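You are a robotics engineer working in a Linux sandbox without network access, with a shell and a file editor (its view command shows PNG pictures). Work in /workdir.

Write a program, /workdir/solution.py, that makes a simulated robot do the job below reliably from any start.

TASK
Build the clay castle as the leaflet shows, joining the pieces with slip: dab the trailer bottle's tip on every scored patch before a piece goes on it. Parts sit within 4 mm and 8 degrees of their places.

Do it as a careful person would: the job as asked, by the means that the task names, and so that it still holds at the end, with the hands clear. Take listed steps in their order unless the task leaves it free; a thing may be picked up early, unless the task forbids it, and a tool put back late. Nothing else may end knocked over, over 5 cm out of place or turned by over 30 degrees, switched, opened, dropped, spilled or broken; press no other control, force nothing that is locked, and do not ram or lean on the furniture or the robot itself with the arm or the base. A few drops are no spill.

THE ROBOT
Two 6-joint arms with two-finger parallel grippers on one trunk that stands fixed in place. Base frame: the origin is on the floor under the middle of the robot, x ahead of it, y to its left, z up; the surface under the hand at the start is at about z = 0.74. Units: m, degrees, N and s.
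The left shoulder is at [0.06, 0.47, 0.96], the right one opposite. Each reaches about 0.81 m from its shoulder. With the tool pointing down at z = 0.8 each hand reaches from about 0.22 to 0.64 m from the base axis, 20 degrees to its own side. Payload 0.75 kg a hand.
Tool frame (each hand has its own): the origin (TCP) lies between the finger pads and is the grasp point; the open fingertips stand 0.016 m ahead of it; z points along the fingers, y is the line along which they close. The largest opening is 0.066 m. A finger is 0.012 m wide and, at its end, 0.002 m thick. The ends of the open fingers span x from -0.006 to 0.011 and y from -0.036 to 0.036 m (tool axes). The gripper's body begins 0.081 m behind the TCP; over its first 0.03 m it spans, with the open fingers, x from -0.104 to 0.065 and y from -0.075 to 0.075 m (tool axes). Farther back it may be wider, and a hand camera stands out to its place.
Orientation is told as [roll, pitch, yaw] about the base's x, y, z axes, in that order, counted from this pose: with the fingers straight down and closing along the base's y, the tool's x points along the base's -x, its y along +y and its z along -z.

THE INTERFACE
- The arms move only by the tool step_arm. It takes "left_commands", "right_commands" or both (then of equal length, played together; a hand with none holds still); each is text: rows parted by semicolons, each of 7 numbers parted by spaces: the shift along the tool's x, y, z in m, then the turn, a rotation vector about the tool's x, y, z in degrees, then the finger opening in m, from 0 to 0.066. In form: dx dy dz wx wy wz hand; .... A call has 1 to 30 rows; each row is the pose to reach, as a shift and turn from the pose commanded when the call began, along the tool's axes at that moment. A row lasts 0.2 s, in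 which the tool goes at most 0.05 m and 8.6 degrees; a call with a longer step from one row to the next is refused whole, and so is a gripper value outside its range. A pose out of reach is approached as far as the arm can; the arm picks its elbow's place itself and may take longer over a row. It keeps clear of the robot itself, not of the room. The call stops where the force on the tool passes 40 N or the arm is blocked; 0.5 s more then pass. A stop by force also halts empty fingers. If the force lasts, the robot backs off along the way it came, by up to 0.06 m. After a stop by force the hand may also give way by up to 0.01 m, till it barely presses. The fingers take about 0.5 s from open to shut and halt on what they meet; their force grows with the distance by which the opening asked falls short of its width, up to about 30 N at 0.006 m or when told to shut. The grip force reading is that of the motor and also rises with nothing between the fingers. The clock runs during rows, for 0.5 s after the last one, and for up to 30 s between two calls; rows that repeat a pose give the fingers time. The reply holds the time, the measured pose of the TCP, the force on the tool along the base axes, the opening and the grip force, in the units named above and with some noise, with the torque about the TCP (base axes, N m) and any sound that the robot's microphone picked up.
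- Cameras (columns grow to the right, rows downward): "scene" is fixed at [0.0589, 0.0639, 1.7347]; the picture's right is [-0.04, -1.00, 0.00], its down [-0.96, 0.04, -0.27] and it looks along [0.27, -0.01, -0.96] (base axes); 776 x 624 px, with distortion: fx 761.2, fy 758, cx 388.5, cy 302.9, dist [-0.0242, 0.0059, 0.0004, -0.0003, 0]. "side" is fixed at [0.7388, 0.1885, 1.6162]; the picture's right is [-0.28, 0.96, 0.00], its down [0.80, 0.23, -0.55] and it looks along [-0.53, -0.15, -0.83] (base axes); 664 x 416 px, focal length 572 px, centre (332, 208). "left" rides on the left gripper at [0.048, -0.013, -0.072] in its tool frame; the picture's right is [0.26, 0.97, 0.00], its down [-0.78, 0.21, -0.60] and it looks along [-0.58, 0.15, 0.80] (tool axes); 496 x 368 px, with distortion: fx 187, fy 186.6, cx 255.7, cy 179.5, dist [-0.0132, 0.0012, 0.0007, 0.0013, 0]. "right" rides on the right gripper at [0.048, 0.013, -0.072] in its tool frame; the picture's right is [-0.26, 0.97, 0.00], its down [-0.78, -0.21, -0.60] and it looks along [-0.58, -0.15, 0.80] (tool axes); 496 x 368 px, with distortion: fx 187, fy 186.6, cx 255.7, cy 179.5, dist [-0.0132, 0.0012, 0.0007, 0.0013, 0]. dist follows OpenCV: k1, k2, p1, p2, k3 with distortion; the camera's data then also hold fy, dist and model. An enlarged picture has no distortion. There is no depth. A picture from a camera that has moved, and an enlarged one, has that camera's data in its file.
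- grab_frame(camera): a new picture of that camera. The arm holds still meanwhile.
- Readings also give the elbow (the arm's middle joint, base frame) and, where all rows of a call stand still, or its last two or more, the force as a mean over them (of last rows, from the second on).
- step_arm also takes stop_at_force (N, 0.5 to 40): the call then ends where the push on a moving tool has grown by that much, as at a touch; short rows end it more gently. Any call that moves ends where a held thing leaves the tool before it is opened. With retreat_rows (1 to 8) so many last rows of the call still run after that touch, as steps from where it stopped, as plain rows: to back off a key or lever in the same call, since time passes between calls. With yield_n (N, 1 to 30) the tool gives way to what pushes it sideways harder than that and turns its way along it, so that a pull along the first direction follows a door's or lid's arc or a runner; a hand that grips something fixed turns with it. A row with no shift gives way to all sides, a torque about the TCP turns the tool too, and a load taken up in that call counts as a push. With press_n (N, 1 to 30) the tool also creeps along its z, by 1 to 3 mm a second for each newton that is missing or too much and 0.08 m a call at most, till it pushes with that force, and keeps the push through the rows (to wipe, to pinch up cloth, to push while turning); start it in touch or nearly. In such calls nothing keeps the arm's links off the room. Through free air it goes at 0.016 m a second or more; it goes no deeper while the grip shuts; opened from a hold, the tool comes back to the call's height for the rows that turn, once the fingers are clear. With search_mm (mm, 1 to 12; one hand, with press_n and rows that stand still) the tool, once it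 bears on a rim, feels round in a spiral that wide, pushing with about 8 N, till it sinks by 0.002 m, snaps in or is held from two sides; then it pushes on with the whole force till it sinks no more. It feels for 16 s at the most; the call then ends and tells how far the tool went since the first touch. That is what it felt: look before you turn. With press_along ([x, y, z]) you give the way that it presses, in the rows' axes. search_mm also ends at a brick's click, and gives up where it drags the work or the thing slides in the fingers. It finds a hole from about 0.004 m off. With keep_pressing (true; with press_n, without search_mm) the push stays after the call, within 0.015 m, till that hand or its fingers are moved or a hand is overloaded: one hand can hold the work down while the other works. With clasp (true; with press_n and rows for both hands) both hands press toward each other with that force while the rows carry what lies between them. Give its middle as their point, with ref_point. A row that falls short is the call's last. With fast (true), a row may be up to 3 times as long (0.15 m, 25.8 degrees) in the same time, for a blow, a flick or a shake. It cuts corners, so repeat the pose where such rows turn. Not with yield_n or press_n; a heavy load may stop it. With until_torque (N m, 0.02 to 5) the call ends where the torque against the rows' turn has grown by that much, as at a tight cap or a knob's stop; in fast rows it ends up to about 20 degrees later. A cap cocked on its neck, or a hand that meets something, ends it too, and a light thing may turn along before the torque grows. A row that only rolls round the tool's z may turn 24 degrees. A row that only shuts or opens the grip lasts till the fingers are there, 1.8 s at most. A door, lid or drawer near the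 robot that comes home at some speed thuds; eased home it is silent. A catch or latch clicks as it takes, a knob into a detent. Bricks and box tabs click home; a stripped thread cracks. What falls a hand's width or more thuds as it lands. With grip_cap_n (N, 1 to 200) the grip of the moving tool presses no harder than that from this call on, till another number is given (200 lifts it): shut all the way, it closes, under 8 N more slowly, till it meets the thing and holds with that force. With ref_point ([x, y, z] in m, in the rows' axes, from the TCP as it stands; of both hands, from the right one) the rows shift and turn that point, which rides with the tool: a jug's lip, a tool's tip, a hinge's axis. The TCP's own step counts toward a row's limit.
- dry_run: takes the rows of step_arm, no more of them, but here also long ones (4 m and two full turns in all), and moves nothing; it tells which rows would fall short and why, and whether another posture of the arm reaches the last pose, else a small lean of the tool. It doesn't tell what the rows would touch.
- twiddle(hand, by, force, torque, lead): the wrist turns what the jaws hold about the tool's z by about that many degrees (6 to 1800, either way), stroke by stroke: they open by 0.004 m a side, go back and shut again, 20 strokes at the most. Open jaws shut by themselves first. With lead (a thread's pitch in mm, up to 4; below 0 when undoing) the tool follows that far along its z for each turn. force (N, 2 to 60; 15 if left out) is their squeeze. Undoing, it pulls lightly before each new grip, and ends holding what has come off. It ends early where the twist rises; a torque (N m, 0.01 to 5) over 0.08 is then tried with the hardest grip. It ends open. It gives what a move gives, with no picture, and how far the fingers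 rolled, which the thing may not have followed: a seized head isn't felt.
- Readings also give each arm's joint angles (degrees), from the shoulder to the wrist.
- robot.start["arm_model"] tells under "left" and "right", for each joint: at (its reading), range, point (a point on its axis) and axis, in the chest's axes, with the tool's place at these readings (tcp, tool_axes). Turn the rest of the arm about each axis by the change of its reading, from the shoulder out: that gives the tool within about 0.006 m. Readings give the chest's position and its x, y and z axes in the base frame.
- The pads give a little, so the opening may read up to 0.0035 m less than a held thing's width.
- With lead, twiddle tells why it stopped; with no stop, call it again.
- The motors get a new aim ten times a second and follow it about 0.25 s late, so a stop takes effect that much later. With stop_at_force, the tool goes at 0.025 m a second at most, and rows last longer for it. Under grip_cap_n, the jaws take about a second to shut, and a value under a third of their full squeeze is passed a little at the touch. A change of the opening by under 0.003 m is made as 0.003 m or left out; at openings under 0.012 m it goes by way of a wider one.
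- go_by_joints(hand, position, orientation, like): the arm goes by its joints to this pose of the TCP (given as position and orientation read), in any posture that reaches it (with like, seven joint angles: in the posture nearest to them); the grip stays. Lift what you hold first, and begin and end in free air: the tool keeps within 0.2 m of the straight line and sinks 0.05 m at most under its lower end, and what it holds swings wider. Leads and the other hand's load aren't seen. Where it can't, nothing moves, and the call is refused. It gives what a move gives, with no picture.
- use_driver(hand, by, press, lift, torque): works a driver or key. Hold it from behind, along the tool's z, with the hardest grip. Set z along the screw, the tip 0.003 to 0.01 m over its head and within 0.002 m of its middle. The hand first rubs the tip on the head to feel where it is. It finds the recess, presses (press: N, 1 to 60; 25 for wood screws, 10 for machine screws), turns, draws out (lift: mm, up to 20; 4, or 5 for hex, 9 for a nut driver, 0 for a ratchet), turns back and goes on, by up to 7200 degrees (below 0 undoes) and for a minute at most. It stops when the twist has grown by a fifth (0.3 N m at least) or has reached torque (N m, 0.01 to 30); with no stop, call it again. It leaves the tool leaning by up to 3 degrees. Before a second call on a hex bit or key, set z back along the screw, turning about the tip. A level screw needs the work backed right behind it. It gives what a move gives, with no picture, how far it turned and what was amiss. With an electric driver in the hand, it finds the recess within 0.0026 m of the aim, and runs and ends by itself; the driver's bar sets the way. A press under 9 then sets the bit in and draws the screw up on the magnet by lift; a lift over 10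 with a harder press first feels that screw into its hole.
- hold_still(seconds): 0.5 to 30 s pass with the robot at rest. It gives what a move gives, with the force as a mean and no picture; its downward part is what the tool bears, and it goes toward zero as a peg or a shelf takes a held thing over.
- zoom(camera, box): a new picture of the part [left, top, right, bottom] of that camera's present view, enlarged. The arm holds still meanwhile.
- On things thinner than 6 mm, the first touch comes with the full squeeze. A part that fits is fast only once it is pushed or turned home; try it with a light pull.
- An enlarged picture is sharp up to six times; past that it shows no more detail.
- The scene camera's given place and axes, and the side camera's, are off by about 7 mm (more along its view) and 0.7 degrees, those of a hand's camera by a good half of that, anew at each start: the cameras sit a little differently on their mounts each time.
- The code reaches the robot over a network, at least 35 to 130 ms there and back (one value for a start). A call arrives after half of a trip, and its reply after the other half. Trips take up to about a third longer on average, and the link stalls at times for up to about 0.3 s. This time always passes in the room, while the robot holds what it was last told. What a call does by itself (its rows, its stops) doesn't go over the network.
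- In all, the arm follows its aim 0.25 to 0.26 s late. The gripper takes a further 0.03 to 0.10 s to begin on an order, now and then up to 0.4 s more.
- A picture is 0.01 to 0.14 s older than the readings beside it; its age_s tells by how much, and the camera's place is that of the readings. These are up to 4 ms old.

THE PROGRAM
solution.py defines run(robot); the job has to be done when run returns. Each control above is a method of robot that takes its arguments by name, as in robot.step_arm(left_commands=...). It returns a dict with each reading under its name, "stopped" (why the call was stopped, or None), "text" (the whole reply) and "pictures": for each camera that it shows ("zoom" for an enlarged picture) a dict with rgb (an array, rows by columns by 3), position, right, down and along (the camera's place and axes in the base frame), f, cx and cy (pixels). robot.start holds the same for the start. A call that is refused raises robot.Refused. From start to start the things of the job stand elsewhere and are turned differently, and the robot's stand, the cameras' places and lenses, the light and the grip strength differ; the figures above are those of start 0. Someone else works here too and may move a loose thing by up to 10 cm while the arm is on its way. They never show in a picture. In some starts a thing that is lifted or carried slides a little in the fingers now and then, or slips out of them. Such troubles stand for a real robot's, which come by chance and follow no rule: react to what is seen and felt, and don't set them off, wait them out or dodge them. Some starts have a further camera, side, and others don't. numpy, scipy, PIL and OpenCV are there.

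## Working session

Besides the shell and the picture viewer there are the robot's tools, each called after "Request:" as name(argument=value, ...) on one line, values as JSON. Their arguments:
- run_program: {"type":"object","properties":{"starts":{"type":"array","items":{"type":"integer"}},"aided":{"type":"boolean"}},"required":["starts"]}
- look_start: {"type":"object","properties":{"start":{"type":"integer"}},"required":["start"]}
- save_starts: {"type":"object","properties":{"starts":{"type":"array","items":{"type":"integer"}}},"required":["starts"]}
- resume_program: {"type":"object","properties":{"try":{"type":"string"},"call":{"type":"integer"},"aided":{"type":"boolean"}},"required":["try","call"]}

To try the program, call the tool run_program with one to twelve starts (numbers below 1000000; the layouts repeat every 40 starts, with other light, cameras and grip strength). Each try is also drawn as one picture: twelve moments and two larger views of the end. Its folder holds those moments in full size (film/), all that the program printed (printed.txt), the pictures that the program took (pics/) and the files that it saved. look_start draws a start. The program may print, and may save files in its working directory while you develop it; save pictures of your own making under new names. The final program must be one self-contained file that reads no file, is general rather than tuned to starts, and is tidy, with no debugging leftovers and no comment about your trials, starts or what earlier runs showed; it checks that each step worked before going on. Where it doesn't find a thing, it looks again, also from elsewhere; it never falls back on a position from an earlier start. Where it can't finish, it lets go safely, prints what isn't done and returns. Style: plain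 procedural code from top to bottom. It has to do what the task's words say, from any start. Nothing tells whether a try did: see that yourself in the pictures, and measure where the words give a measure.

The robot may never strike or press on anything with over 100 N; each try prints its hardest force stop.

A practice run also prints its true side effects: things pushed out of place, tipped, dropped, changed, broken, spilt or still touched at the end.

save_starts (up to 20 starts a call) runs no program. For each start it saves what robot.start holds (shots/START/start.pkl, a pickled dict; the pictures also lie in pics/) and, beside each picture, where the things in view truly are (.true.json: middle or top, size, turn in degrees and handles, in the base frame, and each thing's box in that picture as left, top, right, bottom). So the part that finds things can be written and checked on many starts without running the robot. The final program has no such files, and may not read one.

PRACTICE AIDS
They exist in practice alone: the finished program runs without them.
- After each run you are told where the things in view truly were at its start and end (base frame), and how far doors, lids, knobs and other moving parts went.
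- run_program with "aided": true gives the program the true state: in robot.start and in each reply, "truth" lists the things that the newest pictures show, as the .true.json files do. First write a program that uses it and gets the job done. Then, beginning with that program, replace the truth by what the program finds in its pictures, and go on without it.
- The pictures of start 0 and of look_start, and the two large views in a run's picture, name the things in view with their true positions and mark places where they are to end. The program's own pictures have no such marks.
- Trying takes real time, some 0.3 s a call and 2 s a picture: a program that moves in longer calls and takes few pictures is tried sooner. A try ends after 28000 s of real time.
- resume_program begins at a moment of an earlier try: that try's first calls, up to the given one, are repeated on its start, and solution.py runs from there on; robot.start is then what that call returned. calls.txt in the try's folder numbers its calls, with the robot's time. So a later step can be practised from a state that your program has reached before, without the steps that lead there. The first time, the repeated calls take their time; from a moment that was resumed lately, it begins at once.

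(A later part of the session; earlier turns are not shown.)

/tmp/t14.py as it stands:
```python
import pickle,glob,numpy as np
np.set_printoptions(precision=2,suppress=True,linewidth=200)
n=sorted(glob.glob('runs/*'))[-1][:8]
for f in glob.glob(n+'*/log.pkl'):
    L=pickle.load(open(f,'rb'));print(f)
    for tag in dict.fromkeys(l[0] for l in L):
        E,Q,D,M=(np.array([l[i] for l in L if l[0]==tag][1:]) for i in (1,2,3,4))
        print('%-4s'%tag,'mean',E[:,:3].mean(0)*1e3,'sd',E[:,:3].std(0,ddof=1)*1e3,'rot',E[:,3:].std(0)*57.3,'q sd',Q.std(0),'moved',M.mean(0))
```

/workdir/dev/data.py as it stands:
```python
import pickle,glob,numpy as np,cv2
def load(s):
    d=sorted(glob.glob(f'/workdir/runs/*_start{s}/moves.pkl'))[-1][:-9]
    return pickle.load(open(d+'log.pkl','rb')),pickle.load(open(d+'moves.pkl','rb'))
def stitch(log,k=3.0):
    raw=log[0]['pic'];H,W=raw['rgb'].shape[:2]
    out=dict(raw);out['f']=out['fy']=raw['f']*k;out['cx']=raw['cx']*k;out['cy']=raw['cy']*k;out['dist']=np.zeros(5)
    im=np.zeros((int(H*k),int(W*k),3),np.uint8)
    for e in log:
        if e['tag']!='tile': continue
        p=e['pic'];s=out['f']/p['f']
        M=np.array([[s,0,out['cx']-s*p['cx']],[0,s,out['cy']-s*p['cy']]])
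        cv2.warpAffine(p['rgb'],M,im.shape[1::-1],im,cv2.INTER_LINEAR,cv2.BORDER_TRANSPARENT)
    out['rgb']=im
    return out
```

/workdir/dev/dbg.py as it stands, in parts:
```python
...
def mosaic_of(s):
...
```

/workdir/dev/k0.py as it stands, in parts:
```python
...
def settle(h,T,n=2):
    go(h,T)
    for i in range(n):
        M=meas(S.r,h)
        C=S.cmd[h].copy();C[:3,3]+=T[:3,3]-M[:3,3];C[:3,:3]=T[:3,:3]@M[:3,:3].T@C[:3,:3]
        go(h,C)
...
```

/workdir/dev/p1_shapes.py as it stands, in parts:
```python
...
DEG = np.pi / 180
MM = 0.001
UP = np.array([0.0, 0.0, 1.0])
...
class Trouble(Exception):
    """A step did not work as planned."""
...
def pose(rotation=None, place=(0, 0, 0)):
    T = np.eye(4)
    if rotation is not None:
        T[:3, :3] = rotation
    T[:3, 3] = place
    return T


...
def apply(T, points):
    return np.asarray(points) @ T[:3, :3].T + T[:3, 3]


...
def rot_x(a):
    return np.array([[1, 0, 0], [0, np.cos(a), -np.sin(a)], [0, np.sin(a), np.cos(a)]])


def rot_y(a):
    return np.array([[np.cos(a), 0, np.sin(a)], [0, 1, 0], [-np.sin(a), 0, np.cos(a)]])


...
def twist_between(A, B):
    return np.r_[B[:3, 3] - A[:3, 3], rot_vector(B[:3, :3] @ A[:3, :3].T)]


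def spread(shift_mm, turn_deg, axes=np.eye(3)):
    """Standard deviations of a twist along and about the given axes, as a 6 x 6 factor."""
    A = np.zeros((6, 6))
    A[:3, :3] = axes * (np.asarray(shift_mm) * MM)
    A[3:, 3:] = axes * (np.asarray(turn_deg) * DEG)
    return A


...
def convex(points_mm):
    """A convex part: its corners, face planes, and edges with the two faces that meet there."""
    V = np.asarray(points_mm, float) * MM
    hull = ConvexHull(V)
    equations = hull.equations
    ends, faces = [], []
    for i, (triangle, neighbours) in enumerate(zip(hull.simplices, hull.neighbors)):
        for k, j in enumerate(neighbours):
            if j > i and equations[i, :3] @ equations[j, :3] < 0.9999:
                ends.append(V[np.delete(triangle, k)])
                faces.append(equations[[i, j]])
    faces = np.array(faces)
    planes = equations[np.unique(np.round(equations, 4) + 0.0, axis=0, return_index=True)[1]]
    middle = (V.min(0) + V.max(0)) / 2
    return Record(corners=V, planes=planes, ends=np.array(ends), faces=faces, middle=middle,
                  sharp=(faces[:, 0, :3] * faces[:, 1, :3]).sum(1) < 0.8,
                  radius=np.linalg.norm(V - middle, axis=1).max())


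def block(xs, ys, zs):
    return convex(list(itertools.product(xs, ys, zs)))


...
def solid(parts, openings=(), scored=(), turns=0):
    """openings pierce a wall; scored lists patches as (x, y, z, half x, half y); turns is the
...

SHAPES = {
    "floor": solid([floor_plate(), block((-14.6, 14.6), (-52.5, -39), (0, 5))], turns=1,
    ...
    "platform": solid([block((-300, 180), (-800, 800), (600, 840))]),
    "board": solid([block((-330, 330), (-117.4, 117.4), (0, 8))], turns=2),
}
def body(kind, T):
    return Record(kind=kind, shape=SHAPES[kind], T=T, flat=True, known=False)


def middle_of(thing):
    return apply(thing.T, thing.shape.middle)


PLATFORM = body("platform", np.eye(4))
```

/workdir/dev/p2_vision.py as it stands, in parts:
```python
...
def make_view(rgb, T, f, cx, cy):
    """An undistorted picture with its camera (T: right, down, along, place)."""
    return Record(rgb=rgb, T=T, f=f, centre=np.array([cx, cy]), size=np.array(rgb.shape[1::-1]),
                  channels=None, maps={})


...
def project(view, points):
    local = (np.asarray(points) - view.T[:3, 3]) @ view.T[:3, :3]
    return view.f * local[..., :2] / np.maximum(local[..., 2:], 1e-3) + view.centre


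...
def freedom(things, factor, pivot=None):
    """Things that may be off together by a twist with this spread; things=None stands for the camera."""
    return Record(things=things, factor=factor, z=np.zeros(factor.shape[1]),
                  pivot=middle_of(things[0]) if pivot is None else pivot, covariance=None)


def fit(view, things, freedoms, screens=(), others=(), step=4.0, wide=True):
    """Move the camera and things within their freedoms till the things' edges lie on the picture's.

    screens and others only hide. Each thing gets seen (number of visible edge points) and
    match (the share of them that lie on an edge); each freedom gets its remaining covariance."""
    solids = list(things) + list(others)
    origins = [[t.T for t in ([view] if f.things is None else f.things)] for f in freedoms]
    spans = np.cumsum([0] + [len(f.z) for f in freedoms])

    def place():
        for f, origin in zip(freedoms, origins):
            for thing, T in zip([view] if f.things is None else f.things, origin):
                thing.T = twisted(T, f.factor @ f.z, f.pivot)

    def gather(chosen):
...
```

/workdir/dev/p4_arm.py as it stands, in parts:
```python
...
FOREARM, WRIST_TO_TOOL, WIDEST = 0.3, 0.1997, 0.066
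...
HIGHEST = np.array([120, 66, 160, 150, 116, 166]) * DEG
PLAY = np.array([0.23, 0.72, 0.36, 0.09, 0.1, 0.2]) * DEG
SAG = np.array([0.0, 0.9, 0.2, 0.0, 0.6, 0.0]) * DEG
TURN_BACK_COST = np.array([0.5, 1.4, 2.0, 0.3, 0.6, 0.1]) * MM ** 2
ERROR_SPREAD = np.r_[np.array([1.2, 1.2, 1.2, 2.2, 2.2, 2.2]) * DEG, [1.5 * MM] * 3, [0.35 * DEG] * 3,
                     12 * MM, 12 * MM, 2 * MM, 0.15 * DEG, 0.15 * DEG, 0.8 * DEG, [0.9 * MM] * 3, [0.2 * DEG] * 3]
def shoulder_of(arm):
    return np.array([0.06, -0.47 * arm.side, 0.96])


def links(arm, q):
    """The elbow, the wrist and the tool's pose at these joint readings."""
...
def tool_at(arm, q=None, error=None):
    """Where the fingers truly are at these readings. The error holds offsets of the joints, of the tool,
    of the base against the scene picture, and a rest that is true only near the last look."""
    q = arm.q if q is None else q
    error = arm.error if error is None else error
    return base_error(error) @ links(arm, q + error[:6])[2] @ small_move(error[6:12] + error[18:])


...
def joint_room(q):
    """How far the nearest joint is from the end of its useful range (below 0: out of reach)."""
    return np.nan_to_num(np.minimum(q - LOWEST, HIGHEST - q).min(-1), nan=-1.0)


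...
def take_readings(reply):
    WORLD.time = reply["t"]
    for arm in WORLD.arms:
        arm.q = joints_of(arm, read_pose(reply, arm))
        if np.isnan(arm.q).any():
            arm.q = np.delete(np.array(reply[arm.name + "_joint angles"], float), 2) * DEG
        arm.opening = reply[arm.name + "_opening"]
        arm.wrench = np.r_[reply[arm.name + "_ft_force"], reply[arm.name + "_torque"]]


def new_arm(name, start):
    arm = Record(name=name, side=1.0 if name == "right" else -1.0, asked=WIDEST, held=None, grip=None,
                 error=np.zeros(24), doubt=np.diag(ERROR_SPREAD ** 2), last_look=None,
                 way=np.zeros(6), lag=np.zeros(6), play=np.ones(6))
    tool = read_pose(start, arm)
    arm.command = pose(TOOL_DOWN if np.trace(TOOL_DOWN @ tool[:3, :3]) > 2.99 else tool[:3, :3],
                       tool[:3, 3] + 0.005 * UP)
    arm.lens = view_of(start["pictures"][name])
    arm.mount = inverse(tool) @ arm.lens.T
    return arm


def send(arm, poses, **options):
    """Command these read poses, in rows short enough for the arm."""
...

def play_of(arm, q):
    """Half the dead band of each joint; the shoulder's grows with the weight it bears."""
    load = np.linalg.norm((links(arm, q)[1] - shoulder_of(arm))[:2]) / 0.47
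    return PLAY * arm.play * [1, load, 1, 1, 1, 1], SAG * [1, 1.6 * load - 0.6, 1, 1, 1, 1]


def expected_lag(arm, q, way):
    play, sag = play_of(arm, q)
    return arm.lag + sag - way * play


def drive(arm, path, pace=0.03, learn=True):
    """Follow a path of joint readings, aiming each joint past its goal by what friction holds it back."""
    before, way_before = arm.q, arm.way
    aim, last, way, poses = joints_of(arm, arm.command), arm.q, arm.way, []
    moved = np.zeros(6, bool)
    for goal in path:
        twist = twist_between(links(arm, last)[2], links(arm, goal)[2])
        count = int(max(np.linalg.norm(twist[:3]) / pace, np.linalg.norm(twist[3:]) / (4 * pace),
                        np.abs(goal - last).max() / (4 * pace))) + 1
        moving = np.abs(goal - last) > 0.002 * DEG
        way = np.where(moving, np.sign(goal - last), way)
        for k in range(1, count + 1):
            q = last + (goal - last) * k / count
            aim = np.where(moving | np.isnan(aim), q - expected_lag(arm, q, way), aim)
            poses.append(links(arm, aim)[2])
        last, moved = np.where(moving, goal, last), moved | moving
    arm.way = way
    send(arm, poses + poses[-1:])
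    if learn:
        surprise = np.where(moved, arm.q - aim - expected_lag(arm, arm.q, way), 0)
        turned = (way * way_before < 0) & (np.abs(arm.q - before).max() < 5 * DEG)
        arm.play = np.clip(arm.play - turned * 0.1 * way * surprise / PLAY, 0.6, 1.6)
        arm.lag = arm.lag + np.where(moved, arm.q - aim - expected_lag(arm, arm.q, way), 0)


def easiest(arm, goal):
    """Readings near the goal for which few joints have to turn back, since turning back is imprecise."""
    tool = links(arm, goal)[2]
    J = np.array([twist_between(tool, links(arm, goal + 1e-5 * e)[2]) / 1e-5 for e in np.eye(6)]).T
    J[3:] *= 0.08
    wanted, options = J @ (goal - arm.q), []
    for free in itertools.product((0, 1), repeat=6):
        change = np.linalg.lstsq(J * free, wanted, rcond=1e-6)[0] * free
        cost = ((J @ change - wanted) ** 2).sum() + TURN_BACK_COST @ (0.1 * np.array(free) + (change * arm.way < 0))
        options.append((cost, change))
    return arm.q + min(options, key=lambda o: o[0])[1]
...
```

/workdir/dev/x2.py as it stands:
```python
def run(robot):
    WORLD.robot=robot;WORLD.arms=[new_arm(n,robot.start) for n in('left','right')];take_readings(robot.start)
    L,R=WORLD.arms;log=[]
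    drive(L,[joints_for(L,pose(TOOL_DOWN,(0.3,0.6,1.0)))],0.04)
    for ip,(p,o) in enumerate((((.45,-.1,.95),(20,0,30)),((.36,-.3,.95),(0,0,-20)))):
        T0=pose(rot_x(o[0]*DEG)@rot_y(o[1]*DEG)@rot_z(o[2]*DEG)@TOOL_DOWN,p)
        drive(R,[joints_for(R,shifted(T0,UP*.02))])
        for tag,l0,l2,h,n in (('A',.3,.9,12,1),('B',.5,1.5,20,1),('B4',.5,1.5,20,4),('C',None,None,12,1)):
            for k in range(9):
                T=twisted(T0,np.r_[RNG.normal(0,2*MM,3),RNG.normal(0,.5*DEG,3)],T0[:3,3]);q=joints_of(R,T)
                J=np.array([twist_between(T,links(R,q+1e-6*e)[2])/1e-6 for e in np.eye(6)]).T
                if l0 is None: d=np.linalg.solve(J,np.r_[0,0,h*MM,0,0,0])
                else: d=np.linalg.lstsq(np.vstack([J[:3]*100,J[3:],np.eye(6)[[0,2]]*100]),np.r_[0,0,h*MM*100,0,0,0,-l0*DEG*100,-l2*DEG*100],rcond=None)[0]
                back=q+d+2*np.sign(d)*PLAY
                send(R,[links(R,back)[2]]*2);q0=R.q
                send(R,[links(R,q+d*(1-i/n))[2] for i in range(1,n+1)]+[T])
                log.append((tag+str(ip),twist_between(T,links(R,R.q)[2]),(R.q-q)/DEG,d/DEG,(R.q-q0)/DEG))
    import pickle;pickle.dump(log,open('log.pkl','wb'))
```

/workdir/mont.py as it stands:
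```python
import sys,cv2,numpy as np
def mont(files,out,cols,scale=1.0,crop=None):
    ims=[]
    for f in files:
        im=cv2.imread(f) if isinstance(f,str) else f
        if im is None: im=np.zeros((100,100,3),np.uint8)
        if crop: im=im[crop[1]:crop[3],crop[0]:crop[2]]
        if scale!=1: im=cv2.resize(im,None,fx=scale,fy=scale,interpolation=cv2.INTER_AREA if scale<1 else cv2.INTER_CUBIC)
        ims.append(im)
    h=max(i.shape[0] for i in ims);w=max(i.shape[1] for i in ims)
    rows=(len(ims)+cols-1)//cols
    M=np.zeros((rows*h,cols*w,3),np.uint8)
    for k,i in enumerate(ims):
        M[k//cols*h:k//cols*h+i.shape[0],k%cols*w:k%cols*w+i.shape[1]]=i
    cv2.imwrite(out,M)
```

```bash
cd /workdir; python3 /tmp/t14.py
```

```text
runs/027_start3/log.pkl
A0   mean [ 2.07 -1.61 -2.23] sd [1.26 1.33 0.7 ] rot [0.11 0.13 0.2 ] q sd [0.19 0.09 0.14 0.12 0.19 0.22] moved [ 0.26  0.9   1.03 -0.73 -1.51  0.27]
B0   mean [ 2.63 -2.97 -2.7 ] sd [0.77 1.59 0.91] rot [0.09 0.07 0.16] q sd [0.16 0.27 0.37 0.1  0.22 0.2 ] moved [ 0.49  1.15  1.63 -1.09 -2.19  0.23]
B40  mean [ 1.63 -1.33 -4.12] sd [0.58 0.48 0.55] rot [0.12 0.12 0.18] q sd [0.1  0.12 0.2  0.15 0.13 0.21] moved [ 0.58  1.21  1.49 -1.02 -2.29  0.24]
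C0   mean [-0.36  1.68 -3.  ] sd [1.89 1.39 1.52] rot [0.09 0.14 0.23] q sd [0.23 0.19 0.45 0.07 0.39 0.22] moved [-0.16  0.51  1.76  0.2  -2.14 -0.51]
A1   mean [ 1.1 -0.3 -0.7] sd [0.86 1.13 1.19] rot [0.21 0.1  0.16] q sd [0.16 0.22 0.24 0.18 0.15 0.26] moved [ 0.41  1.65  0.88 -0.48 -1.59  0.43]
B1   mean [ 1.57 -1.99 -1.55] sd [1.16 1.37 1.71] rot [0.09 0.09 0.13] q sd [0.24 0.17 0.45 0.08 0.39 0.24] moved [ 0.46  2.37  1.56 -0.9  -2.67  0.74]
B41  mean [ 1.62 -0.7  -0.68] sd [0.61 0.66 0.87] rot [0.11 0.11 0.11] q sd [0.16 0.13 0.21 0.14 0.22 0.23] moved [ 0.48  2.34  1.55 -0.89 -2.61  0.71]
C1   mean [-1.72  0.81 -0.97] sd [0.99 1.   1.39] rot [0.1 0.1 0.2] q sd [0.14 0.3  0.16 0.09 0.18 0.19] moved [-0.1   1.15  1.32  0.12 -2.36 -0.19]
```

```bash
cd /workdir; sed -i "s/(('A',.3,.9,12,1),('B',.5,1.5,20,1),('B4',.5,1.5,20,4),('C',None,None,12,1))/(('A4',.3,.9,12,4),('A8',.3,.9,12,8),('B8',.5,1.5,20,8),('C4',None,None,12,4),('C8',None,None,20,8))/" dev/x2.py; cat dev/p[1-4]_*.py dev/x2.py > solution.py
```

```text
(no output)
```

Request:
run_program(starts=[3,47])

```text
start 3: the program ran to its end; ended at 292 s after 183 calls; force stops 0; side effects: none; picture: runs/028_start3/film.png
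truly, at the start (base frame, m): castle floor middle [0.476, -0.177, 0.753], turned -90.0 degrees; gate wall middle [0.432, 0.013, 0.776], turned -90.0 degrees; window wall middle [0.504, -0.002, 0.776], turned -90.0 degrees; short wall middle [0.446, 0.134, 0.776], turned 51.0 degrees; round tower middle [0.32, -0.008, 0.783], turned -97.0 degrees; cone roof middle [0.311, -0.145, 0.769], turned -2.0 degrees; short wall middle [0.38, -0.18, 0.776], turned 119.0 degrees; round tower middle [0.342, 0.087, 0.783], turned 176.0 degrees; cone roof middle [0.33, -0.47, 0.769], turned 34.0 degrees; battlement roof middle [0.338, -0.293, 0.758], turned 90.0 degrees; square turret middle [0.53, -0.31, 0.762], turned -64.0 degrees; pyramid spire middle [0.433, -0.38, 0.765], turned 15.0 degrees; slip trailer bottle middle [0.451, -0.462, 0.829], turned -90.0 degrees; trailer stand middle [0.451, -0.462, 0.786], turned -90.0 degrees; clay pieces board middle [0.422, -0.177, 0.744], turned -90.0 degrees; castle leaflet middle [0.672, -0.19, 0.873], turned -90.0 degrees
truly, at the end (base frame, m): castle floor middle [0.476, -0.177, 0.753], turned -90.0 degrees; gate wall middle [0.432, 0.013, 0.776], turned -90.0 degrees; window wall middle [0.504, -0.002, 0.776], turned -90.0 degrees; short wall middle [0.446, 0.134, 0.776], turned 51.0 degrees; round tower middle [0.32, -0.008, 0.783], turned -97.0 degrees; cone roof middle [0.311, -0.145, 0.769], turned -2.0 degrees; short wall middle [0.38, -0.18, 0.776], turned 119.0 degrees; round tower middle [0.342, 0.087, 0.783], turned 176.0 degrees; cone roof middle [0.33, -0.47, 0.769], turned 34.0 degrees; battlement roof middle [0.338, -0.293, 0.758], turned 90.0 degrees; square turret middle [0.53, -0.31, 0.762], turned -64.0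 degrees; pyramid spire middle [0.433, -0.38, 0.765], turned 15.0 degrees; slip trailer bottle middle [0.451, -0.462, 0.829], turned -90.0 degrees; trailer stand middle [0.451, -0.462, 0.786], turned -90.0 degrees; clay pieces board middle [0.422, -0.177, 0.744], turned -90.0 degrees; castle leaflet middle [0.672, -0.19, 0.873], turned -90.0 degrees

start 47: the program ran to its end; ended at 290 s after 183 calls; force stops 0; side effects: none; picture: runs/028_start47/film.png
truly, at the start (base frame, m): castle floor middle [0.418, -0.07, 0.753], turned -90.0 degrees; gate wall middle [0.373, 0.12, 0.776], turned -90.0 degrees; window wall middle [0.445, 0.105, 0.776], turned -90.0 degrees; short wall middle [0.266, -0.047, 0.776], turned 63.0 degrees; round tower middle [0.258, 0.25, 0.783], turned -80.0 degrees; cone roof middle [0.344, -0.212, 0.769], turned -11.0 degrees; short wall middle [0.391, 0.047, 0.776], turned 175.0 degrees; round tower middle [0.475, 0.205, 0.783], turned -34.0 degrees; cone roof middle [0.256, -0.263, 0.769], turned -90.0 degrees; battlement roof middle [0.425, -0.248, 0.758], turned -90.0 degrees; square turret middle [0.311, 0.144, 0.762], turned -61.0 degrees; pyramid spire middle [0.361, -0.283, 0.765], turned 3.0 degrees; slip trailer bottle middle [0.395, -0.355, 0.829], turned -90.0 degrees; trailer stand middle [0.395, -0.355, 0.786], turned -90.0 degrees; clay pieces board middle [0.365, -0.07, 0.744], turned -90.0 degrees; castle leaflet middle [0.622, -0.09, 0.873], turned -90.0 degrees
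truly, at the end (base frame, m): castle floor middle [0.418, -0.07, 0.753], turned -90.0 degrees; gate wall middle [0.373, 0.12, 0.776], turned -90.0 degrees; window wall middle [0.445, 0.105, 0.776], turned -90.0 degrees; short wall middle [0.266, -0.047, 0.776], turned 63.0 degrees; round tower middle [0.258, 0.25, 0.783], turned -80.0 degrees; cone roof middle [0.344, -0.212, 0.769], turned -11.0 degrees; short wall middle [0.391, 0.047, 0.776], turned 175.0 degrees; round tower middle [0.475, 0.205, 0.783], turned -34.0 degrees; cone roof middle [0.256, -0.263, 0.769], turned -90.0 degrees; battlement roof middle [0.425, -0.248, 0.758], turned -90.0 degrees; square turret middle [0.311, 0.144, 0.762], turned -61.0 degrees; pyramid spire middle [0.361, -0.283, 0.765], turned 3.0 degrees; slip trailer bottle middle [0.395, -0.355, 0.829], turned -90.0 degrees; trailer stand middle [0.395, -0.355, 0.786], turned -90.0 degrees; clay pieces board middle [0.365, -0.07, 0.744], turned -90.0 degrees; black engobe brush middle [0.518, 0.65, 0.746], turned -88.0 degrees
```

```bash
cd /workdir; python3 /tmp/t14.py
```

```text
runs/028_start3/log.pkl
A40  mean [ 1.51 -1.49 -3.63] sd [0.45 0.65 0.21] rot [0.08 0.1  0.11] q sd [0.08 0.09 0.18 0.06 0.22 0.12] moved [ 0.15  0.88  1.14 -0.41 -1.54  0.22]
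A80  mean [ 1.99 -2.24 -4.49] sd [0.38 0.39 0.83] rot [0.13 0.05 0.12] q sd [0.05 0.09 0.21 0.1  0.17 0.13] moved [ 0.26  0.84  1.12 -0.57 -1.38  0.23]
B80  mean [ 2.5  -1.87 -4.53] sd [0.42 0.63 0.69] rot [0.08 0.2  0.14] q sd [0.08 0.14 0.23 0.15 0.2  0.11] moved [ 0.53  1.28  1.47 -0.98 -2.26  0.21]
C40  mean [-0.52  1.27 -4.03] sd [1.25 0.54 0.71] rot [0.08 0.08 0.22] q sd [0.11 0.16 0.25 0.12 0.12 0.23] moved [-0.19  0.48  1.9   0.25 -2.28 -0.54]
C80  mean [-0.79  1.1  -4.25] sd [0.69 0.73 0.74] rot [0.13 0.09 0.14] q sd [0.12 0.1  0.15 0.17 0.12 0.18] moved [-0.21  0.72  2.89  0.33 -3.57 -0.85]
A41  mean [ 1.69 -1.   -0.88] sd [0.55 0.49 0.8 ] rot [0.18 0.12 0.07] q sd [0.08 0.13 0.19 0.15 0.22 0.13] moved [ 0.35  1.61  1.09 -0.53 -1.76  0.47]
A81  mean [ 0.59 -0.42 -0.63] sd [0.44 0.43 0.53] rot [0.12 0.14 0.12] q sd [0.06 0.15 0.1  0.06 0.11 0.11] moved [ 0.38  1.49  0.93 -0.53 -1.5   0.53]
B81  mean [ 0.37 -0.49 -1.13] sd [0.39 0.41 0.89] rot [0.19 0.17 0.1 ] q sd [0.1  0.17 0.09 0.12 0.14 0.17] moved [ 0.44  2.52  1.32 -0.75 -2.54  0.73]
C41  mean [ 0.62  0.29 -0.4 ] sd [1.09 1.24 0.77] rot [0.11 0.09 0.13] q sd [0.27 0.05 0.14 0.1  0.23 0.25] moved [ 0.    1.14  1.44  0.01 -2.41  0.01]
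C81  mean [ 0.36  0.56 -0.54] sd [0.88 1.07 0.38] rot [0.12 0.07 0.15] q sd [0.23 0.09 0.09 0.09 0.14 0.23] moved [ 0.    1.85  2.2   0.07 -3.82 -0.08]
runs/028_start47/log.pkl
A40  mean [ 1.62 -1.42 -3.31] sd [0.4  0.67 1.07] rot [0.12 0.09 0.14] q sd [0.07 0.17 0.36 0.12 0.28 0.16] moved [ 0.29  0.87  1.27 -0.69 -1.41  0.28]
A80  mean [ 1.54 -1.47 -2.35] sd [0.51 0.5  0.61] rot [0.17 0.12 0.17] q sd [0.06 0.1  0.15 0.12 0.19 0.15] moved [ 0.29  0.89  1.36 -0.49 -1.57  0.12]
B80  mean [ 1.74 -1.72 -2.97] sd [0.49 0.48 1.24] rot [0.15 0.09 0.15] q sd [0.07 0.06 0.22 0.16 0.19 0.21] moved [ 0.54  1.22  1.69 -1.07 -2.28  0.36]
C40  mean [-0.8   1.18 -2.41] sd [0.61 0.46 0.68] rot [0.11 0.06 0.12] q sd [0.06 0.14 0.25 0.1  0.18 0.1 ] moved [-0.19  0.53  1.73  0.29 -2.13 -0.86]
C80  mean [-0.69  1.55 -2.1 ] sd [0.42 0.83 0.47] rot [0.14 0.13 0.16] q sd [0.1  0.13 0.23 0.2  0.16 0.25] moved [-0.27  0.92  2.54  0.42 -3.33 -1.03]
A41  mean [1.3  0.   0.76] sd [0.67 0.51 0.48] rot [0.15 0.06 0.14] q sd [0.11 0.12 0.12 0.16 0.08 0.21] moved [ 0.46  1.77  0.98 -0.57 -1.53  0.58]
A81  mean [ 0.63 -0.23  0.63] sd [0.39 0.35 0.55] rot [0.14 0.11 0.14] q sd [0.05 0.1  0.11 0.1  0.13 0.15] moved [ 0.5   1.69  0.84 -0.49 -1.49  0.6 ]
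B81  mean [0.58 0.19 0.76] sd [0.27 0.5  0.35] rot [0.18 0.17 0.11] q sd [0.1  0.14 0.16 0.16 0.19 0.18] moved [ 0.58  2.57  1.48 -0.77 -2.58  0.83]
C41  mean [0.3  0.45 0.92] sd [1.03 1.13 0.39] rot [0.1  0.08 0.09] q sd [0.26 0.07 0.13 0.11 0.12 0.23] moved [ 0.01  1.35  1.22 -0.1  -2.11  0.06]
C81  mean [0.23 1.01 0.96] sd [0.52 1.29 0.43] rot [0.09 0.12 0.2 ] q sd [0.24 0.12 0.14 0.08 0.13 0.24] moved [ 0.02  1.77  2.39  0.07 -3.8  -0.06]
```

```bash
cd /workdir
python3 - <<'EOF'
import pickle,glob,numpy as np
L=pickle.load(open('/workdir/runs/012_start2/log.pkl','rb'))
for e in L: print(e['tag'],e['cam'],e['box'],e['pic']['rgb'].shape,round(e['pic']['f'],1)) if e['tag']!='tile' or e is L[1] else 0
L=pickle.load(open('/workdir/runs/011_start3/log.pkl','rb'))
for e in L: print(e['tag'],e['cam'],e['box'],e['pic']['rgb'].shape,round(e['pic']['f'],1),round(e['pic']['cx'],1),e['r']['right_opening'])
print(e['pic'].keys(),e['pic']['right'],e['pic']['position'])
EOF
cat dev/e4.py; ls runs/006_start3/pics | head -50; ls runs/017_start3/pics
```

```text
raw scene None (624, 776, 3) 774.2
tile scene [np.float64(0.0), np.float64(175.80062516343412), np.float64(258.0), np.float64(383.8006251634341)] (628, 776, 3) 2308.3
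cal left None (368, 496, 3) 187.0
fingopen left [160, 90, 360, 238] (369, 496, 3) 460.5
fingshut left [160, 90, 360, 238] (369, 496, 3) 460.5
cal left None (368, 496, 3) 187.0
rev left None (368, 496, 3) 187.0
rev left None (368, 496, 3) 187.0
rev left None (368, 496, 3) 187.0
cal left None (368, 496, 3) 187.0
cal left None (368, 496, 3) 187.0
cal left None (368, 496, 3) 187.0
cal right None (368, 496, 3) 187.0
fingopen right [160, 90, 360, 238] (369, 496, 3) 460.5
fingshut right [160, 90, 360, 238] (369, 496, 3) 460.5
cal right None (368, 496, 3) 187.0
rev right None (368, 496, 3) 187.0
rev right None (368, 496, 3) 187.0
rev right None (368, 496, 3) 187.0
cal right None (368, 496, 3) 187.0
cal right None (368, 496, 3) 187.0
cal right None (368, 496, 3) 187.0
from-y scene [np.float64(299.90117283332484), np.float64(22.797966344039367), np.float64(639.9011728333248), np.float64(294.79796634403937)] (628, 776, 3) 1638.3 203.7 0.0
a right None (368, 496, 3) 187.0 255.7 0.0656
cone roof right [np.float64(176.56122309202294), np.float64(119.82641800332709), np.float64(260.56122309202294), np.float64(203.8264180033271)] (369, 496, 3) 814.7 413.3 0.0656
pyramid spire right [np.float64(298.9928394371466), np.float64(103.99903991455972), np.float64(382.9928394371466), np.float64(187.99903991455972)] (369, 496, 3) 813.9 -120.4 0.0656
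slip trailer bottle right [np.float64(234.32185181033503), np.float64(156.37793076377014), np.float64(384.32185181033503), np.float64(306.3779307637701)] (369, 496, 3) 455.3 117.3 0.0656
a right None (368, 496, 3) 187.0 255.7 0.0656
short wall right [np.float64(265.6421975954704), np.float64(116.61669539675219), np.float64(349.6421975954704), np.float64(200.6166953967522)] (369, 496, 3) 816.3 23.4 0.0656
square turret right [np.float64(193.01022938025613), np.float64(184.18484420183154), np.float64(277.01022938025613), np.float64(268.18484420183154)] (369, 496, 3) 816.3 339.1 0.0656
fing right None (368, 496, 3) 187.0 255.7 0.0656
fingz right [170, 90, 360, 230] (369, 496, 3) 485.0 224.1 0.0656
fing right None (368, 496, 3) 187.0 255.7 0.0356
fingz right [170, 90, 360, 230] (369, 496, 3) 485.0 224.1 0.0356
fing right None (368, 496, 3) 187.0 255.7 0.0
fingz right [170, 90, 360, 230] (369, 496, 3) 485.0 224.1 0.0
dict_keys(['position', 'right', 'down', 'along', 'f', 'cx', 'cy', 'age_s', 'rgb']) [ 2.528e-01  9.675e-01 -6.000e-04] [ 0.3519 -0.2354  0.9537]
def both(L,R):
    rows={}
    n=max(len(line(S.cmd['left'],L,0.045,8)),len(line(S.cmd['right'],R,0.045,8)))
    for h,B in (('left',L),('right',R)):
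        A=S.cmd[h];w=Rot.from_matrix(A[:3,:3].T@B[:3,:3]).as_rotvec(degrees=True);d=A[:3,:3].T@(B[:3,3]-A[:3,3])
        rows[h+'_commands']=';'.join(' '.join('%.5f'%v for v in [*(d*k/n),*(w*k/n),S.open[h]]) for k in range(1,n+1))
        S.cmd[h]=B.copy()
    S.r=S.robot.step_arm(**rows)
    if S.r['stopped']: print(S.r['stopped'])
    S.moves.append({h:(S.cmd[h].copy(),meas(S.r,h),joints(S.r,h),S.r[h+'_ft_force']) for h in SIDE})
def mosaic():
    p=S.robot.start['pictures']['scene'];H,W=p['rgb'].shape[:2]
    g=np.array([(x,y,0.76) for x in np.arange(0.18,0.671,0.01) for y in np.arange(-0.52,0.44,0.01) if not (x>0.6 and y<-0.02) and not (x>0.5 and y>0.36)])
    u=proj(p,g);u=u[(u[:,0]>0)&(u[:,0]<W)&(u[:,1]>0)&(u[:,1]<H)]
    x0,x1=u[:,0].min(),u[:,0].max();n=int(np.ceil((x1-x0)/250));out=0
    for i in range(n):
        a,b=x0+(x1-x0)*i/n,x0+(x1-x0)*(i+1)/n
        v=u[(u[:,0]>=a)&(u[:,0]<=b),1];m=int(np.ceil((v.max()-v.min())/200))
        for j in range(m):
            cy=np.clip(v.min()+(v.max()-v.min())*(j+.5)/m,104,H-104);cx=np.clip((a+b)/2,129,W-129)
            shot('scene',[cx-129,cy-104,cx+129,cy+104],'tile')
def run(robot):
    init(robot);t0=time.time();S.moves=[]
    both(P([0.30,0.60,1.0]),P([0.30,-0.60,1.0]))
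    shot('scene',tag='raw');mosaic()
    T=[t for e in S.log for t in e['truth'] if t['name']=='castle floor'][0]
    fx,fy=T['centre'][:2];rng=np.random.default_rng(int(fx*1e3))
    for h in SIDE:
        park={'left':P([0.30,0.60,1.0]),'right':P([0.30,-0.60,1.0])}
        k=0
        while k<5:
            o=[rng.uniform(-5,30)*SIDE[h],rng.uniform(-30,5),rng.uniform(-30,100)*SIDE[h]]
            R=Rot.from_euler('xy',o[:2],degrees=True).as_matrix()@rz(np.radians(o[2]))@R0
            X=pose(R,[fx-rng.uniform(0.03,0.12),fy-SIDE[h]*rng.uniform(0.0,0.2),rng.uniform(0.92,0.94)])
            q=ik(h,X)
            if q is None or q[2]<0.6 or q[4]<0.5 or q[4]>2 or abs(q[5])>2.9: continue
            if k==0:
                X1=X.copy();X1[2,3]=1.0;both(**{'L':X1 if h=='left' else park['left'],'R':X1 if h=='right' else park['right']})
            k+=1
            park[h]=X;both(park['left'],park['right']);shot(h,tag='cal')
            if k==1:
                shot(h,[160,90,360,238],'fingopen');grip(h,0.0);shot(h,[160,90,360,238],'fingshut');grip(h,0.066)
            if k in (2,4):
                for sg in (1,-1,1):
                    park[h]=fk(h,q+sg*np.radians([0.7,1.2,-1.2,0.8,0.8,0.8]));both(park['left'],park['right'])
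                    if k==2: shot(h,tag='rev')
        X[2,3]=1.0;park[h]=X;both(park['left'],park['right'])
        both(P([0.30,0.60,1.0]),P([0.30,-0.60,1.0]))
    save();pickle.dump(S.moves,open('moves.pkl','wb'))
000_left.json
000_left.png
000_right.json
000_right.png
000_scene.json
000_scene.png
000_side.json
000_side.png
005_right.json
005_right.png
008_right.json
008_right.png
009_zoom.json
009_zoom.png
014_right.json
014_right.png
017_right.json
017_right.png
020_right.json
020_right.png
022_right.json
022_right.png
023_zoom.json
023_zoom.png
024_zoom.json
024_zoom.png
029_right.json
029_right.png
030_zoom.json
030_zoom.png
031_zoom.json
031_zoom.png
041_right.json
041_right.png
042_zoom.json
042_zoom.png
046_zoom.json
046_zoom.png
049_zoom.json
049_zoom.png
054_zoom.json
054_zoom.png
061_zoom.json
061_zoom.png
070_zoom.json
070_zoom.png
000_left.json
000_left.png
000_right.json
000_right.png
000_scene.json
000_scene.png
000_side.json
000_side.png
014_right.json
014_right.png
017_right.json
017_right.png
019_right.json
019_right.png
021_right.json
021_right.png
023_right.json
023_right.png
025_right.json
025_right.png
027_right.json
027_right.png
032_zoom.json
032_zoom.png
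063_right.json
063_right.png
064_right.json
064_right.png
067_right.json
067_right.png
069_right.json
069_right.png
071_right.json
071_right.png
073_right.json
073_right.png
075_right.json
075_right.png
077_right.json
077_right.png
080_right.json
080_right.png
082_right.json
082_right.png
092_right.json
092_right.png
093_right.json
093_right.png
096_right.json
096_right.png
097_right.json
097_right.png
```

```bash
cd /workdir; python3 - <<'EOF'
from mont import *
p='runs/006_start3/pics/'
mont([p+n+'.png' for n in('008_right','009_zoom','014_right','023_zoom','029_right','030_zoom')],'/tmp/a.png',3,0.85,(0,0,496,368))
EOF
```

```text
(no output)
```

View /tmp/a.png

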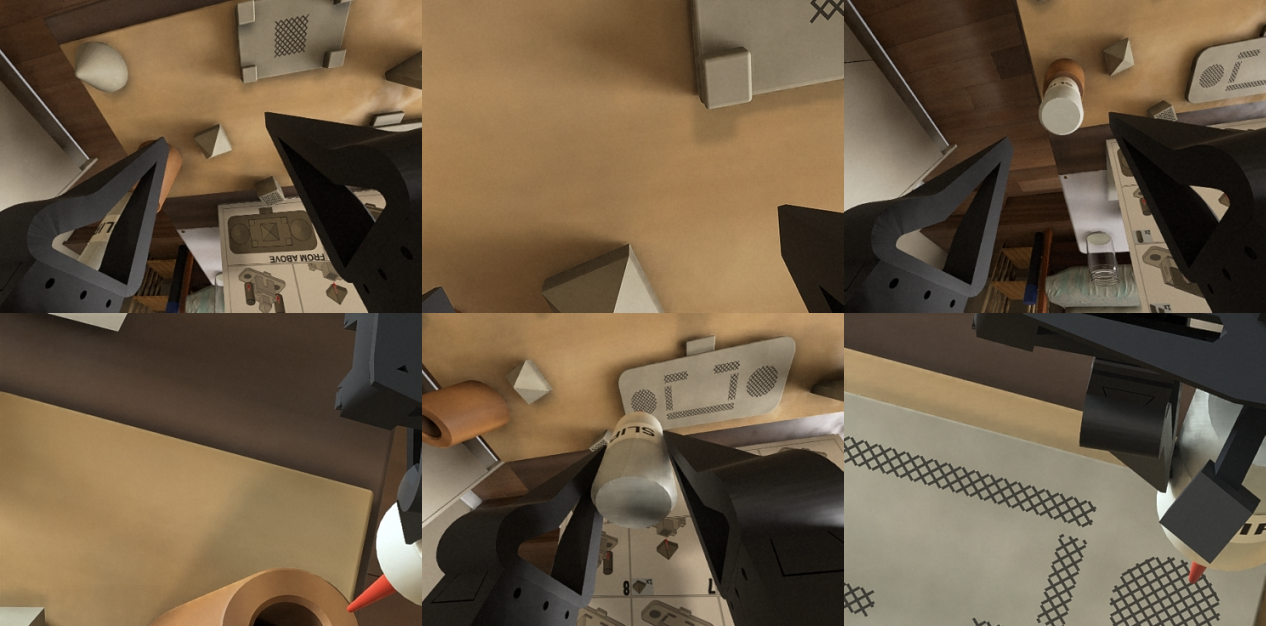

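```bash
cd /workdir; python3 - <<'EOF'
s=open('dev/p1_shapes.py').read()
s=s.replace('''    """A convex part: its corners, face planes, and edges with the two faces that meet there."""''','''    """A convex part: its corners, face planes, edges with the two faces that meet there, and dots along these."""''')
s=s.replace('''    return Record(corners=V, planes=planes, ends=np.array(ends), faces=faces, middle=middle,
''','''    dots = [np.linspace(a, b, int(min(np.linalg.norm(b - a) / (7 * MM), 20)) + 2)[1:-1] for a, b in ends]
    return Record(corners=V, planes=planes, ends=np.array(ends), faces=faces, middle=middle, dots=np.vstack([V] + dots),
''')
s=s.replace('''SHAPES = {''','''def finger(side):
    def level(z, xs, ys):
        return [(x, side * y, z) for x in xs for y in ys]

    waist = level(-28, (-17.4, 16.6), (4, 20.9))
    return [convex(level(16, (-2.4, 7.7), (0, 1.45)) + waist),
            convex(waist + level(-55, (-32, 28), (5, 26)) + level(-81, (-32, 28), (5, 26)))]


SHAPES = {''')
s=s.replace('''    "board": solid(''','''    "table": solid([block((0, 1000), (-900, 900), (600, 739))]),
    "finger 1": solid(finger(1)),
    "finger -1": solid(finger(-1)),
    "palm": solid([block((-42, 42), (-80, 80), (-118, -76)), block((35, 73), (-33, 33), (-110, -64)),
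                   block((-121, -30), (-29, 29), (-145, -88)), block((-40, 40), (-45, 45), (-250, -110))]),
    "board": solid(''')
s=s.replace('''    return Record(kind=kind, shape=SHAPES[kind], T=T, flat=True, known=False)''','''    return Record(kind=kind, shape=SHAPES[kind], T=T, flat=True, known=False, doubt=None)''')
s=s.replace('''PLATFORM = body("platform", np.eye(4))''','''def without(things, *left_out):
    return [t for t in things if not any(t is other for other in left_out)]


PLATFORM = body("platform", np.eye(4))
TABLE = body("table", np.eye(4))''')
open('dev/p1_shapes.py','w').write(s)

s=open('dev/p2_vision.py').read()
s=s.replace('''    """An undistorted picture with its camera (T: right, down, along, place)."""
    return Record(rgb=rgb, T=T, f=f, centre=np.array([cx, cy]), size=np.array(rgb.shape[1::-1]),
                  channels=None, maps={})''','''    """An undistorted picture with its camera (T: right, down, along, place) and what rides with that camera."""
    return Record(rgb=rgb, T=T, f=f, centre=np.array([cx, cy]), size=np.array(rgb.shape[1::-1]),
                  channels=None, maps={}, riders=[])''')
s=s.replace('''    origins = [[t.T for t in ([view] if f.things is None else f.things)] for f in freedoms]''','''    screens = list(screens) + without(view.riders, *things)
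    movers = [[view] + view.riders if f.things is None else f.things for f in freedoms]
    origins = [[t.T for t in group] for group in movers]''')
s=s.replace('''        for f, origin in zip(freedoms, origins):
            for thing, T in zip([view] if f.things is None else f.things, origin):''','''        for f, group, origin in zip(freedoms, movers, origins):
            for thing, T in zip(group, origin):''')
open('dev/p2_vision.py','w').write(s)

s=open('dev/p4_arm.py').read()
s=s.replace("PLAY = np.array([0.23, 0.72, 0.36, 0.09, 0.1, 0.2]) * DEG","PLAY = np.array([0.25, 0.72, 0.36, 0.1, 0.1, 0.22]) * DEG")
s=s.replace("SAG = np.array([0.0, 0.9, 0.2, 0.0, 0.6, 0.0]) * DEG","SAG = np.array([0.0, 1.15, 0.0, 0.0, 0.5, 0.0]) * DEG")
s=s.replace("TURN_BACK_COST = np.array([0.5, 1.4, 2.0, 0.3, 0.6, 0.1]) * MM ** 2\n","")
s=s.replace('''                 way=np.zeros(6), lag=np.zeros(6), play=np.ones(6))''','''                 way=np.zeros(6), lag=np.zeros(6), last_settled=np.zeros(6), parked=False)''')
s=s.replace('''        arm.wrench = np.r_[reply[arm.name + "_ft_force"], reply[arm.name + "_torque"]]\n''','')
s=s[:s.index("def play_of")]+'''def expected_lag(arm, q, way):
    """How far weight and friction leave the joints from their aims after they have moved that way."""
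    load = np.linalg.norm((links(arm, q)[1] - shoulder_of(arm))[:2]) / 0.47
    return arm.lag + SAG * [1, 1.6 * load - 0.6, 1, 1, 1, 1] - way * PLAY * [1, load, 1, 1, 1, 1]


def drive(arm, legs):
    """Go through joint readings, each in at least so many rows, aiming past them by the expected lag."""
    if not min(joint_room(goal) for goal, _ in legs) > -5 * DEG:
        raise Trouble(f"the {arm.name} arm cannot reach there")
    last, poses = arm.q, []
    for goal, rows in legs:
        twist = twist_between(links(arm, last)[2], links(arm, goal)[2])
        rows = max(rows, int(max(np.linalg.norm(twist[:3]) / 0.04, np.linalg.norm(twist[3:]) / (7.5 * DEG),
                                 np.abs(goal - last).max() / (7.5 * DEG))) + 1)
        arm.way = np.where(np.abs(goal - last) > 0.05 * DEG, np.sign(goal - last), arm.way)
        poses += [links(arm, q - expected_lag(arm, q, arm.way))[2] for q in np.linspace(last, goal, rows + 1)[1:]]
        last = goal
    arm.parked = False
    send(arm, poses)


def raised(arm, q, shift):
    """Readings for the tool shifted upward and leaning slightly, so that on the way back to q the three big
    joints all turn forward: only then does their friction repeat."""
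    tool = links(arm, q)[2]
    J = np.array([twist_between(tool, links(arm, q + 1e-5 * e)[2]) / 1e-5 for e in np.eye(6)]).T
    leads = -np.array([0.4, 0.95]) * DEG * np.linalg.norm(shift) / (12 * MM)
    return q + np.linalg.lstsq(np.vstack([J[:3], np.eye(6)[[0, 2]], 0.01 * J[3:]]), np.r_[shift, leads, 0, 0, 0],
                               rcond=None)[0]


def settle(arm, goal, before=(), way=UP, touch=False):
    """Come down slowly on these readings. Gives the height by which the tool stayed above them."""
    legs = list(before)
    run = (goal - (legs[-1][0] if legs else arm.q))[:3] / DEG
    if (run < [0.15, 0.35, 0.4]).any() or run.max() > 4:
        legs.append((raised(arm, goal, 12 * MM * way), int(np.clip(np.abs(run).max() / 1.2, 3, 7))))
    drive(arm, legs + [(goal, 5)])
    short = tool_at(arm)[2, 3] - tool_at(arm, goal)[2, 3]
    if not touch and short < 8 * MM:
        arm.lag = arm.lag + (arm.q - goal) * (0.55 if np.abs(goal - arm.last_settled).max() < 6 * DEG else 0.9)
        arm.last_settled = goal
    return short


def set_fingers(arm, opening):
    arm.asked = float(np.clip(opening, 0, WIDEST))
    send(arm, [arm.command])
'''
open('dev/p4_arm.py','w').write(s)
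EOF
cat > /tmp/t19.py <<'EOF'
exec(open('/workdir/dev/dbg.py').read())
def hatching(view, thing_T, patch, blockers):
    x,y,z,hx,hy=patch
    grid=np.stack(np.meshgrid(np.arange(-hx,hx,0.5*MM)*.8+x,np.arange(-hy,hy,0.5*MM)*.8+y,[z]),-1)[:,:,0]
    P=apply(thing_T,grid);u=project(view,P).astype(np.float32)
    sight=view.T[:3,3]-P.mean((0,1));d=np.linalg.norm(sight);cos=sight@thing_T[:3,2]/d
    if cos<.1 or (u<2).any() or (u>view.size-3).any(): return None
    g=np.log(cv2.remap(view.rgb,u,None,cv2.INTER_LINEAR).mean(2).astype(np.float32)+10)
    band=cv2.GaussianBlur(g,(0,0),.6)-cv2.GaussianBlur(g,(0,0),3.5)
    return cos,d/view.f/MM,np.median(np.abs(band)),g.mean()
for s in (4,19,27,2,6,8,12,24):
    m,b,ts=mosaic_of(s)
    for k in (1,.5): fit(m,[b],[freedom(None,k*spread([2,2,10],[.6,.6,.5]),pivot=middle_of(b))],[PLATFORM],step=5)
    F=[body(k,T) for k,T,fl in pickle.load(open('/tmp/det%d.pkl'%s,'rb'))[2]]
    out=[]
    for f in F:
        if f.kind in('tower','turret','window wall'):
            flips=[np.eye(3),rot_x(np.pi)]+([rot_x(np.pi/2),rot_x(-np.pi/2),rot_y(np.pi/2),rot_y(-np.pi/2)] if f.kind=='turret' else [])
            r=[hatching(m,f.T@pose(R,f.shape.middle-R@f.shape.middle),f.shape.scored[0],[]) for R in flips]
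            out.append(f.kind[:3]+' '+' '.join('(%.2f %.3f)'%(a[0],a[2]) for a in r if a))
    print(s,' | '.join(out))
EOF
export OMP_NUM_THREADS=1 OPENBLAS_NUM_THREADS=1; python3 /tmp/t19.py
```

```text
4 win (0.90 0.157) | win (0.92 0.158) | tow (0.97 0.157) | tur (0.90 0.006) (0.32 0.011) (0.26 0.007) | tow (0.86 0.150)
19 win (0.93 0.195) | tow (0.96 0.205) | win (0.95 0.206) | tow  | tur (1.00 0.004)
27 win (0.93 0.214) | win (0.91 0.211) | tow (0.87 0.220) | tow  | tur (0.79 0.005) (0.53 0.018) (0.28 0.008)
2 win (0.99 0.224) | win (0.98 0.220) | tow (0.94 0.225) | tow (0.95 0.227) | tur (0.92 0.208) (0.31 0.009) (0.18 0.009)
6 win (0.88 0.168) | win (0.91 0.169) | tow (0.93 0.166) | tow (0.87 0.165) | tur (0.46 0.097) (0.86 0.008) (0.17 0.007)
8 win (0.99 0.160) | tow (0.98 0.153) | win (0.98 0.159) | tur (0.89 0.136) (0.28 0.009) (0.34 0.005) | tow 
12 win (0.88 0.223) | tur (0.94 0.221) (0.32 0.030) | win (0.90 0.231) | tow (0.27 0.015) | tow (0.85 0.215)
24 tur (0.96 0.192) (0.23 0.009) | win (0.94 0.196) | win (0.96 0.195) | tow (0.39 0.006) | tow (0.29 0.007)
```

```bash
cd /workdir; python3 - <<'EOF'
from mont import *
import glob,pickle,numpy as np,scipy
print(np.__version__,scipy.__version__,cv2.__version__)
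p='runs/006_start3/pics/'
mont([p+n+'.png' for n in('042_zoom','046_zoom','031_zoom')]+['runs/017_start3/pics/032_zoom.png']+sorted(glob.glob('runs/011_start3/pics/*zoom.png'))[4:6],'/tmp/a.png',3,0.55)
P=np.array([[*d['left_position'],*d['left_orientation'],*d['right_position'],*d['right_orientation']] for d in (pickle.load(open('shots/%d/start.pkl'%s,'rb')) for s in range(40))])
print(P.min(0),P.max(0))
EOF
```

```text
2.3.5 1.16.1 4.12.0
[ 0.2727 -0.018   0.9542  0.2     0.6    -0.4     0.264  -0.4153  0.9768
 -1.1     0.6     0.    ] [ 0.4661  0.37    1.0645  1.3     1.2    -0.1     0.4229 -0.0449  1.0848
 -0.1     1.1     0.5   ]
```

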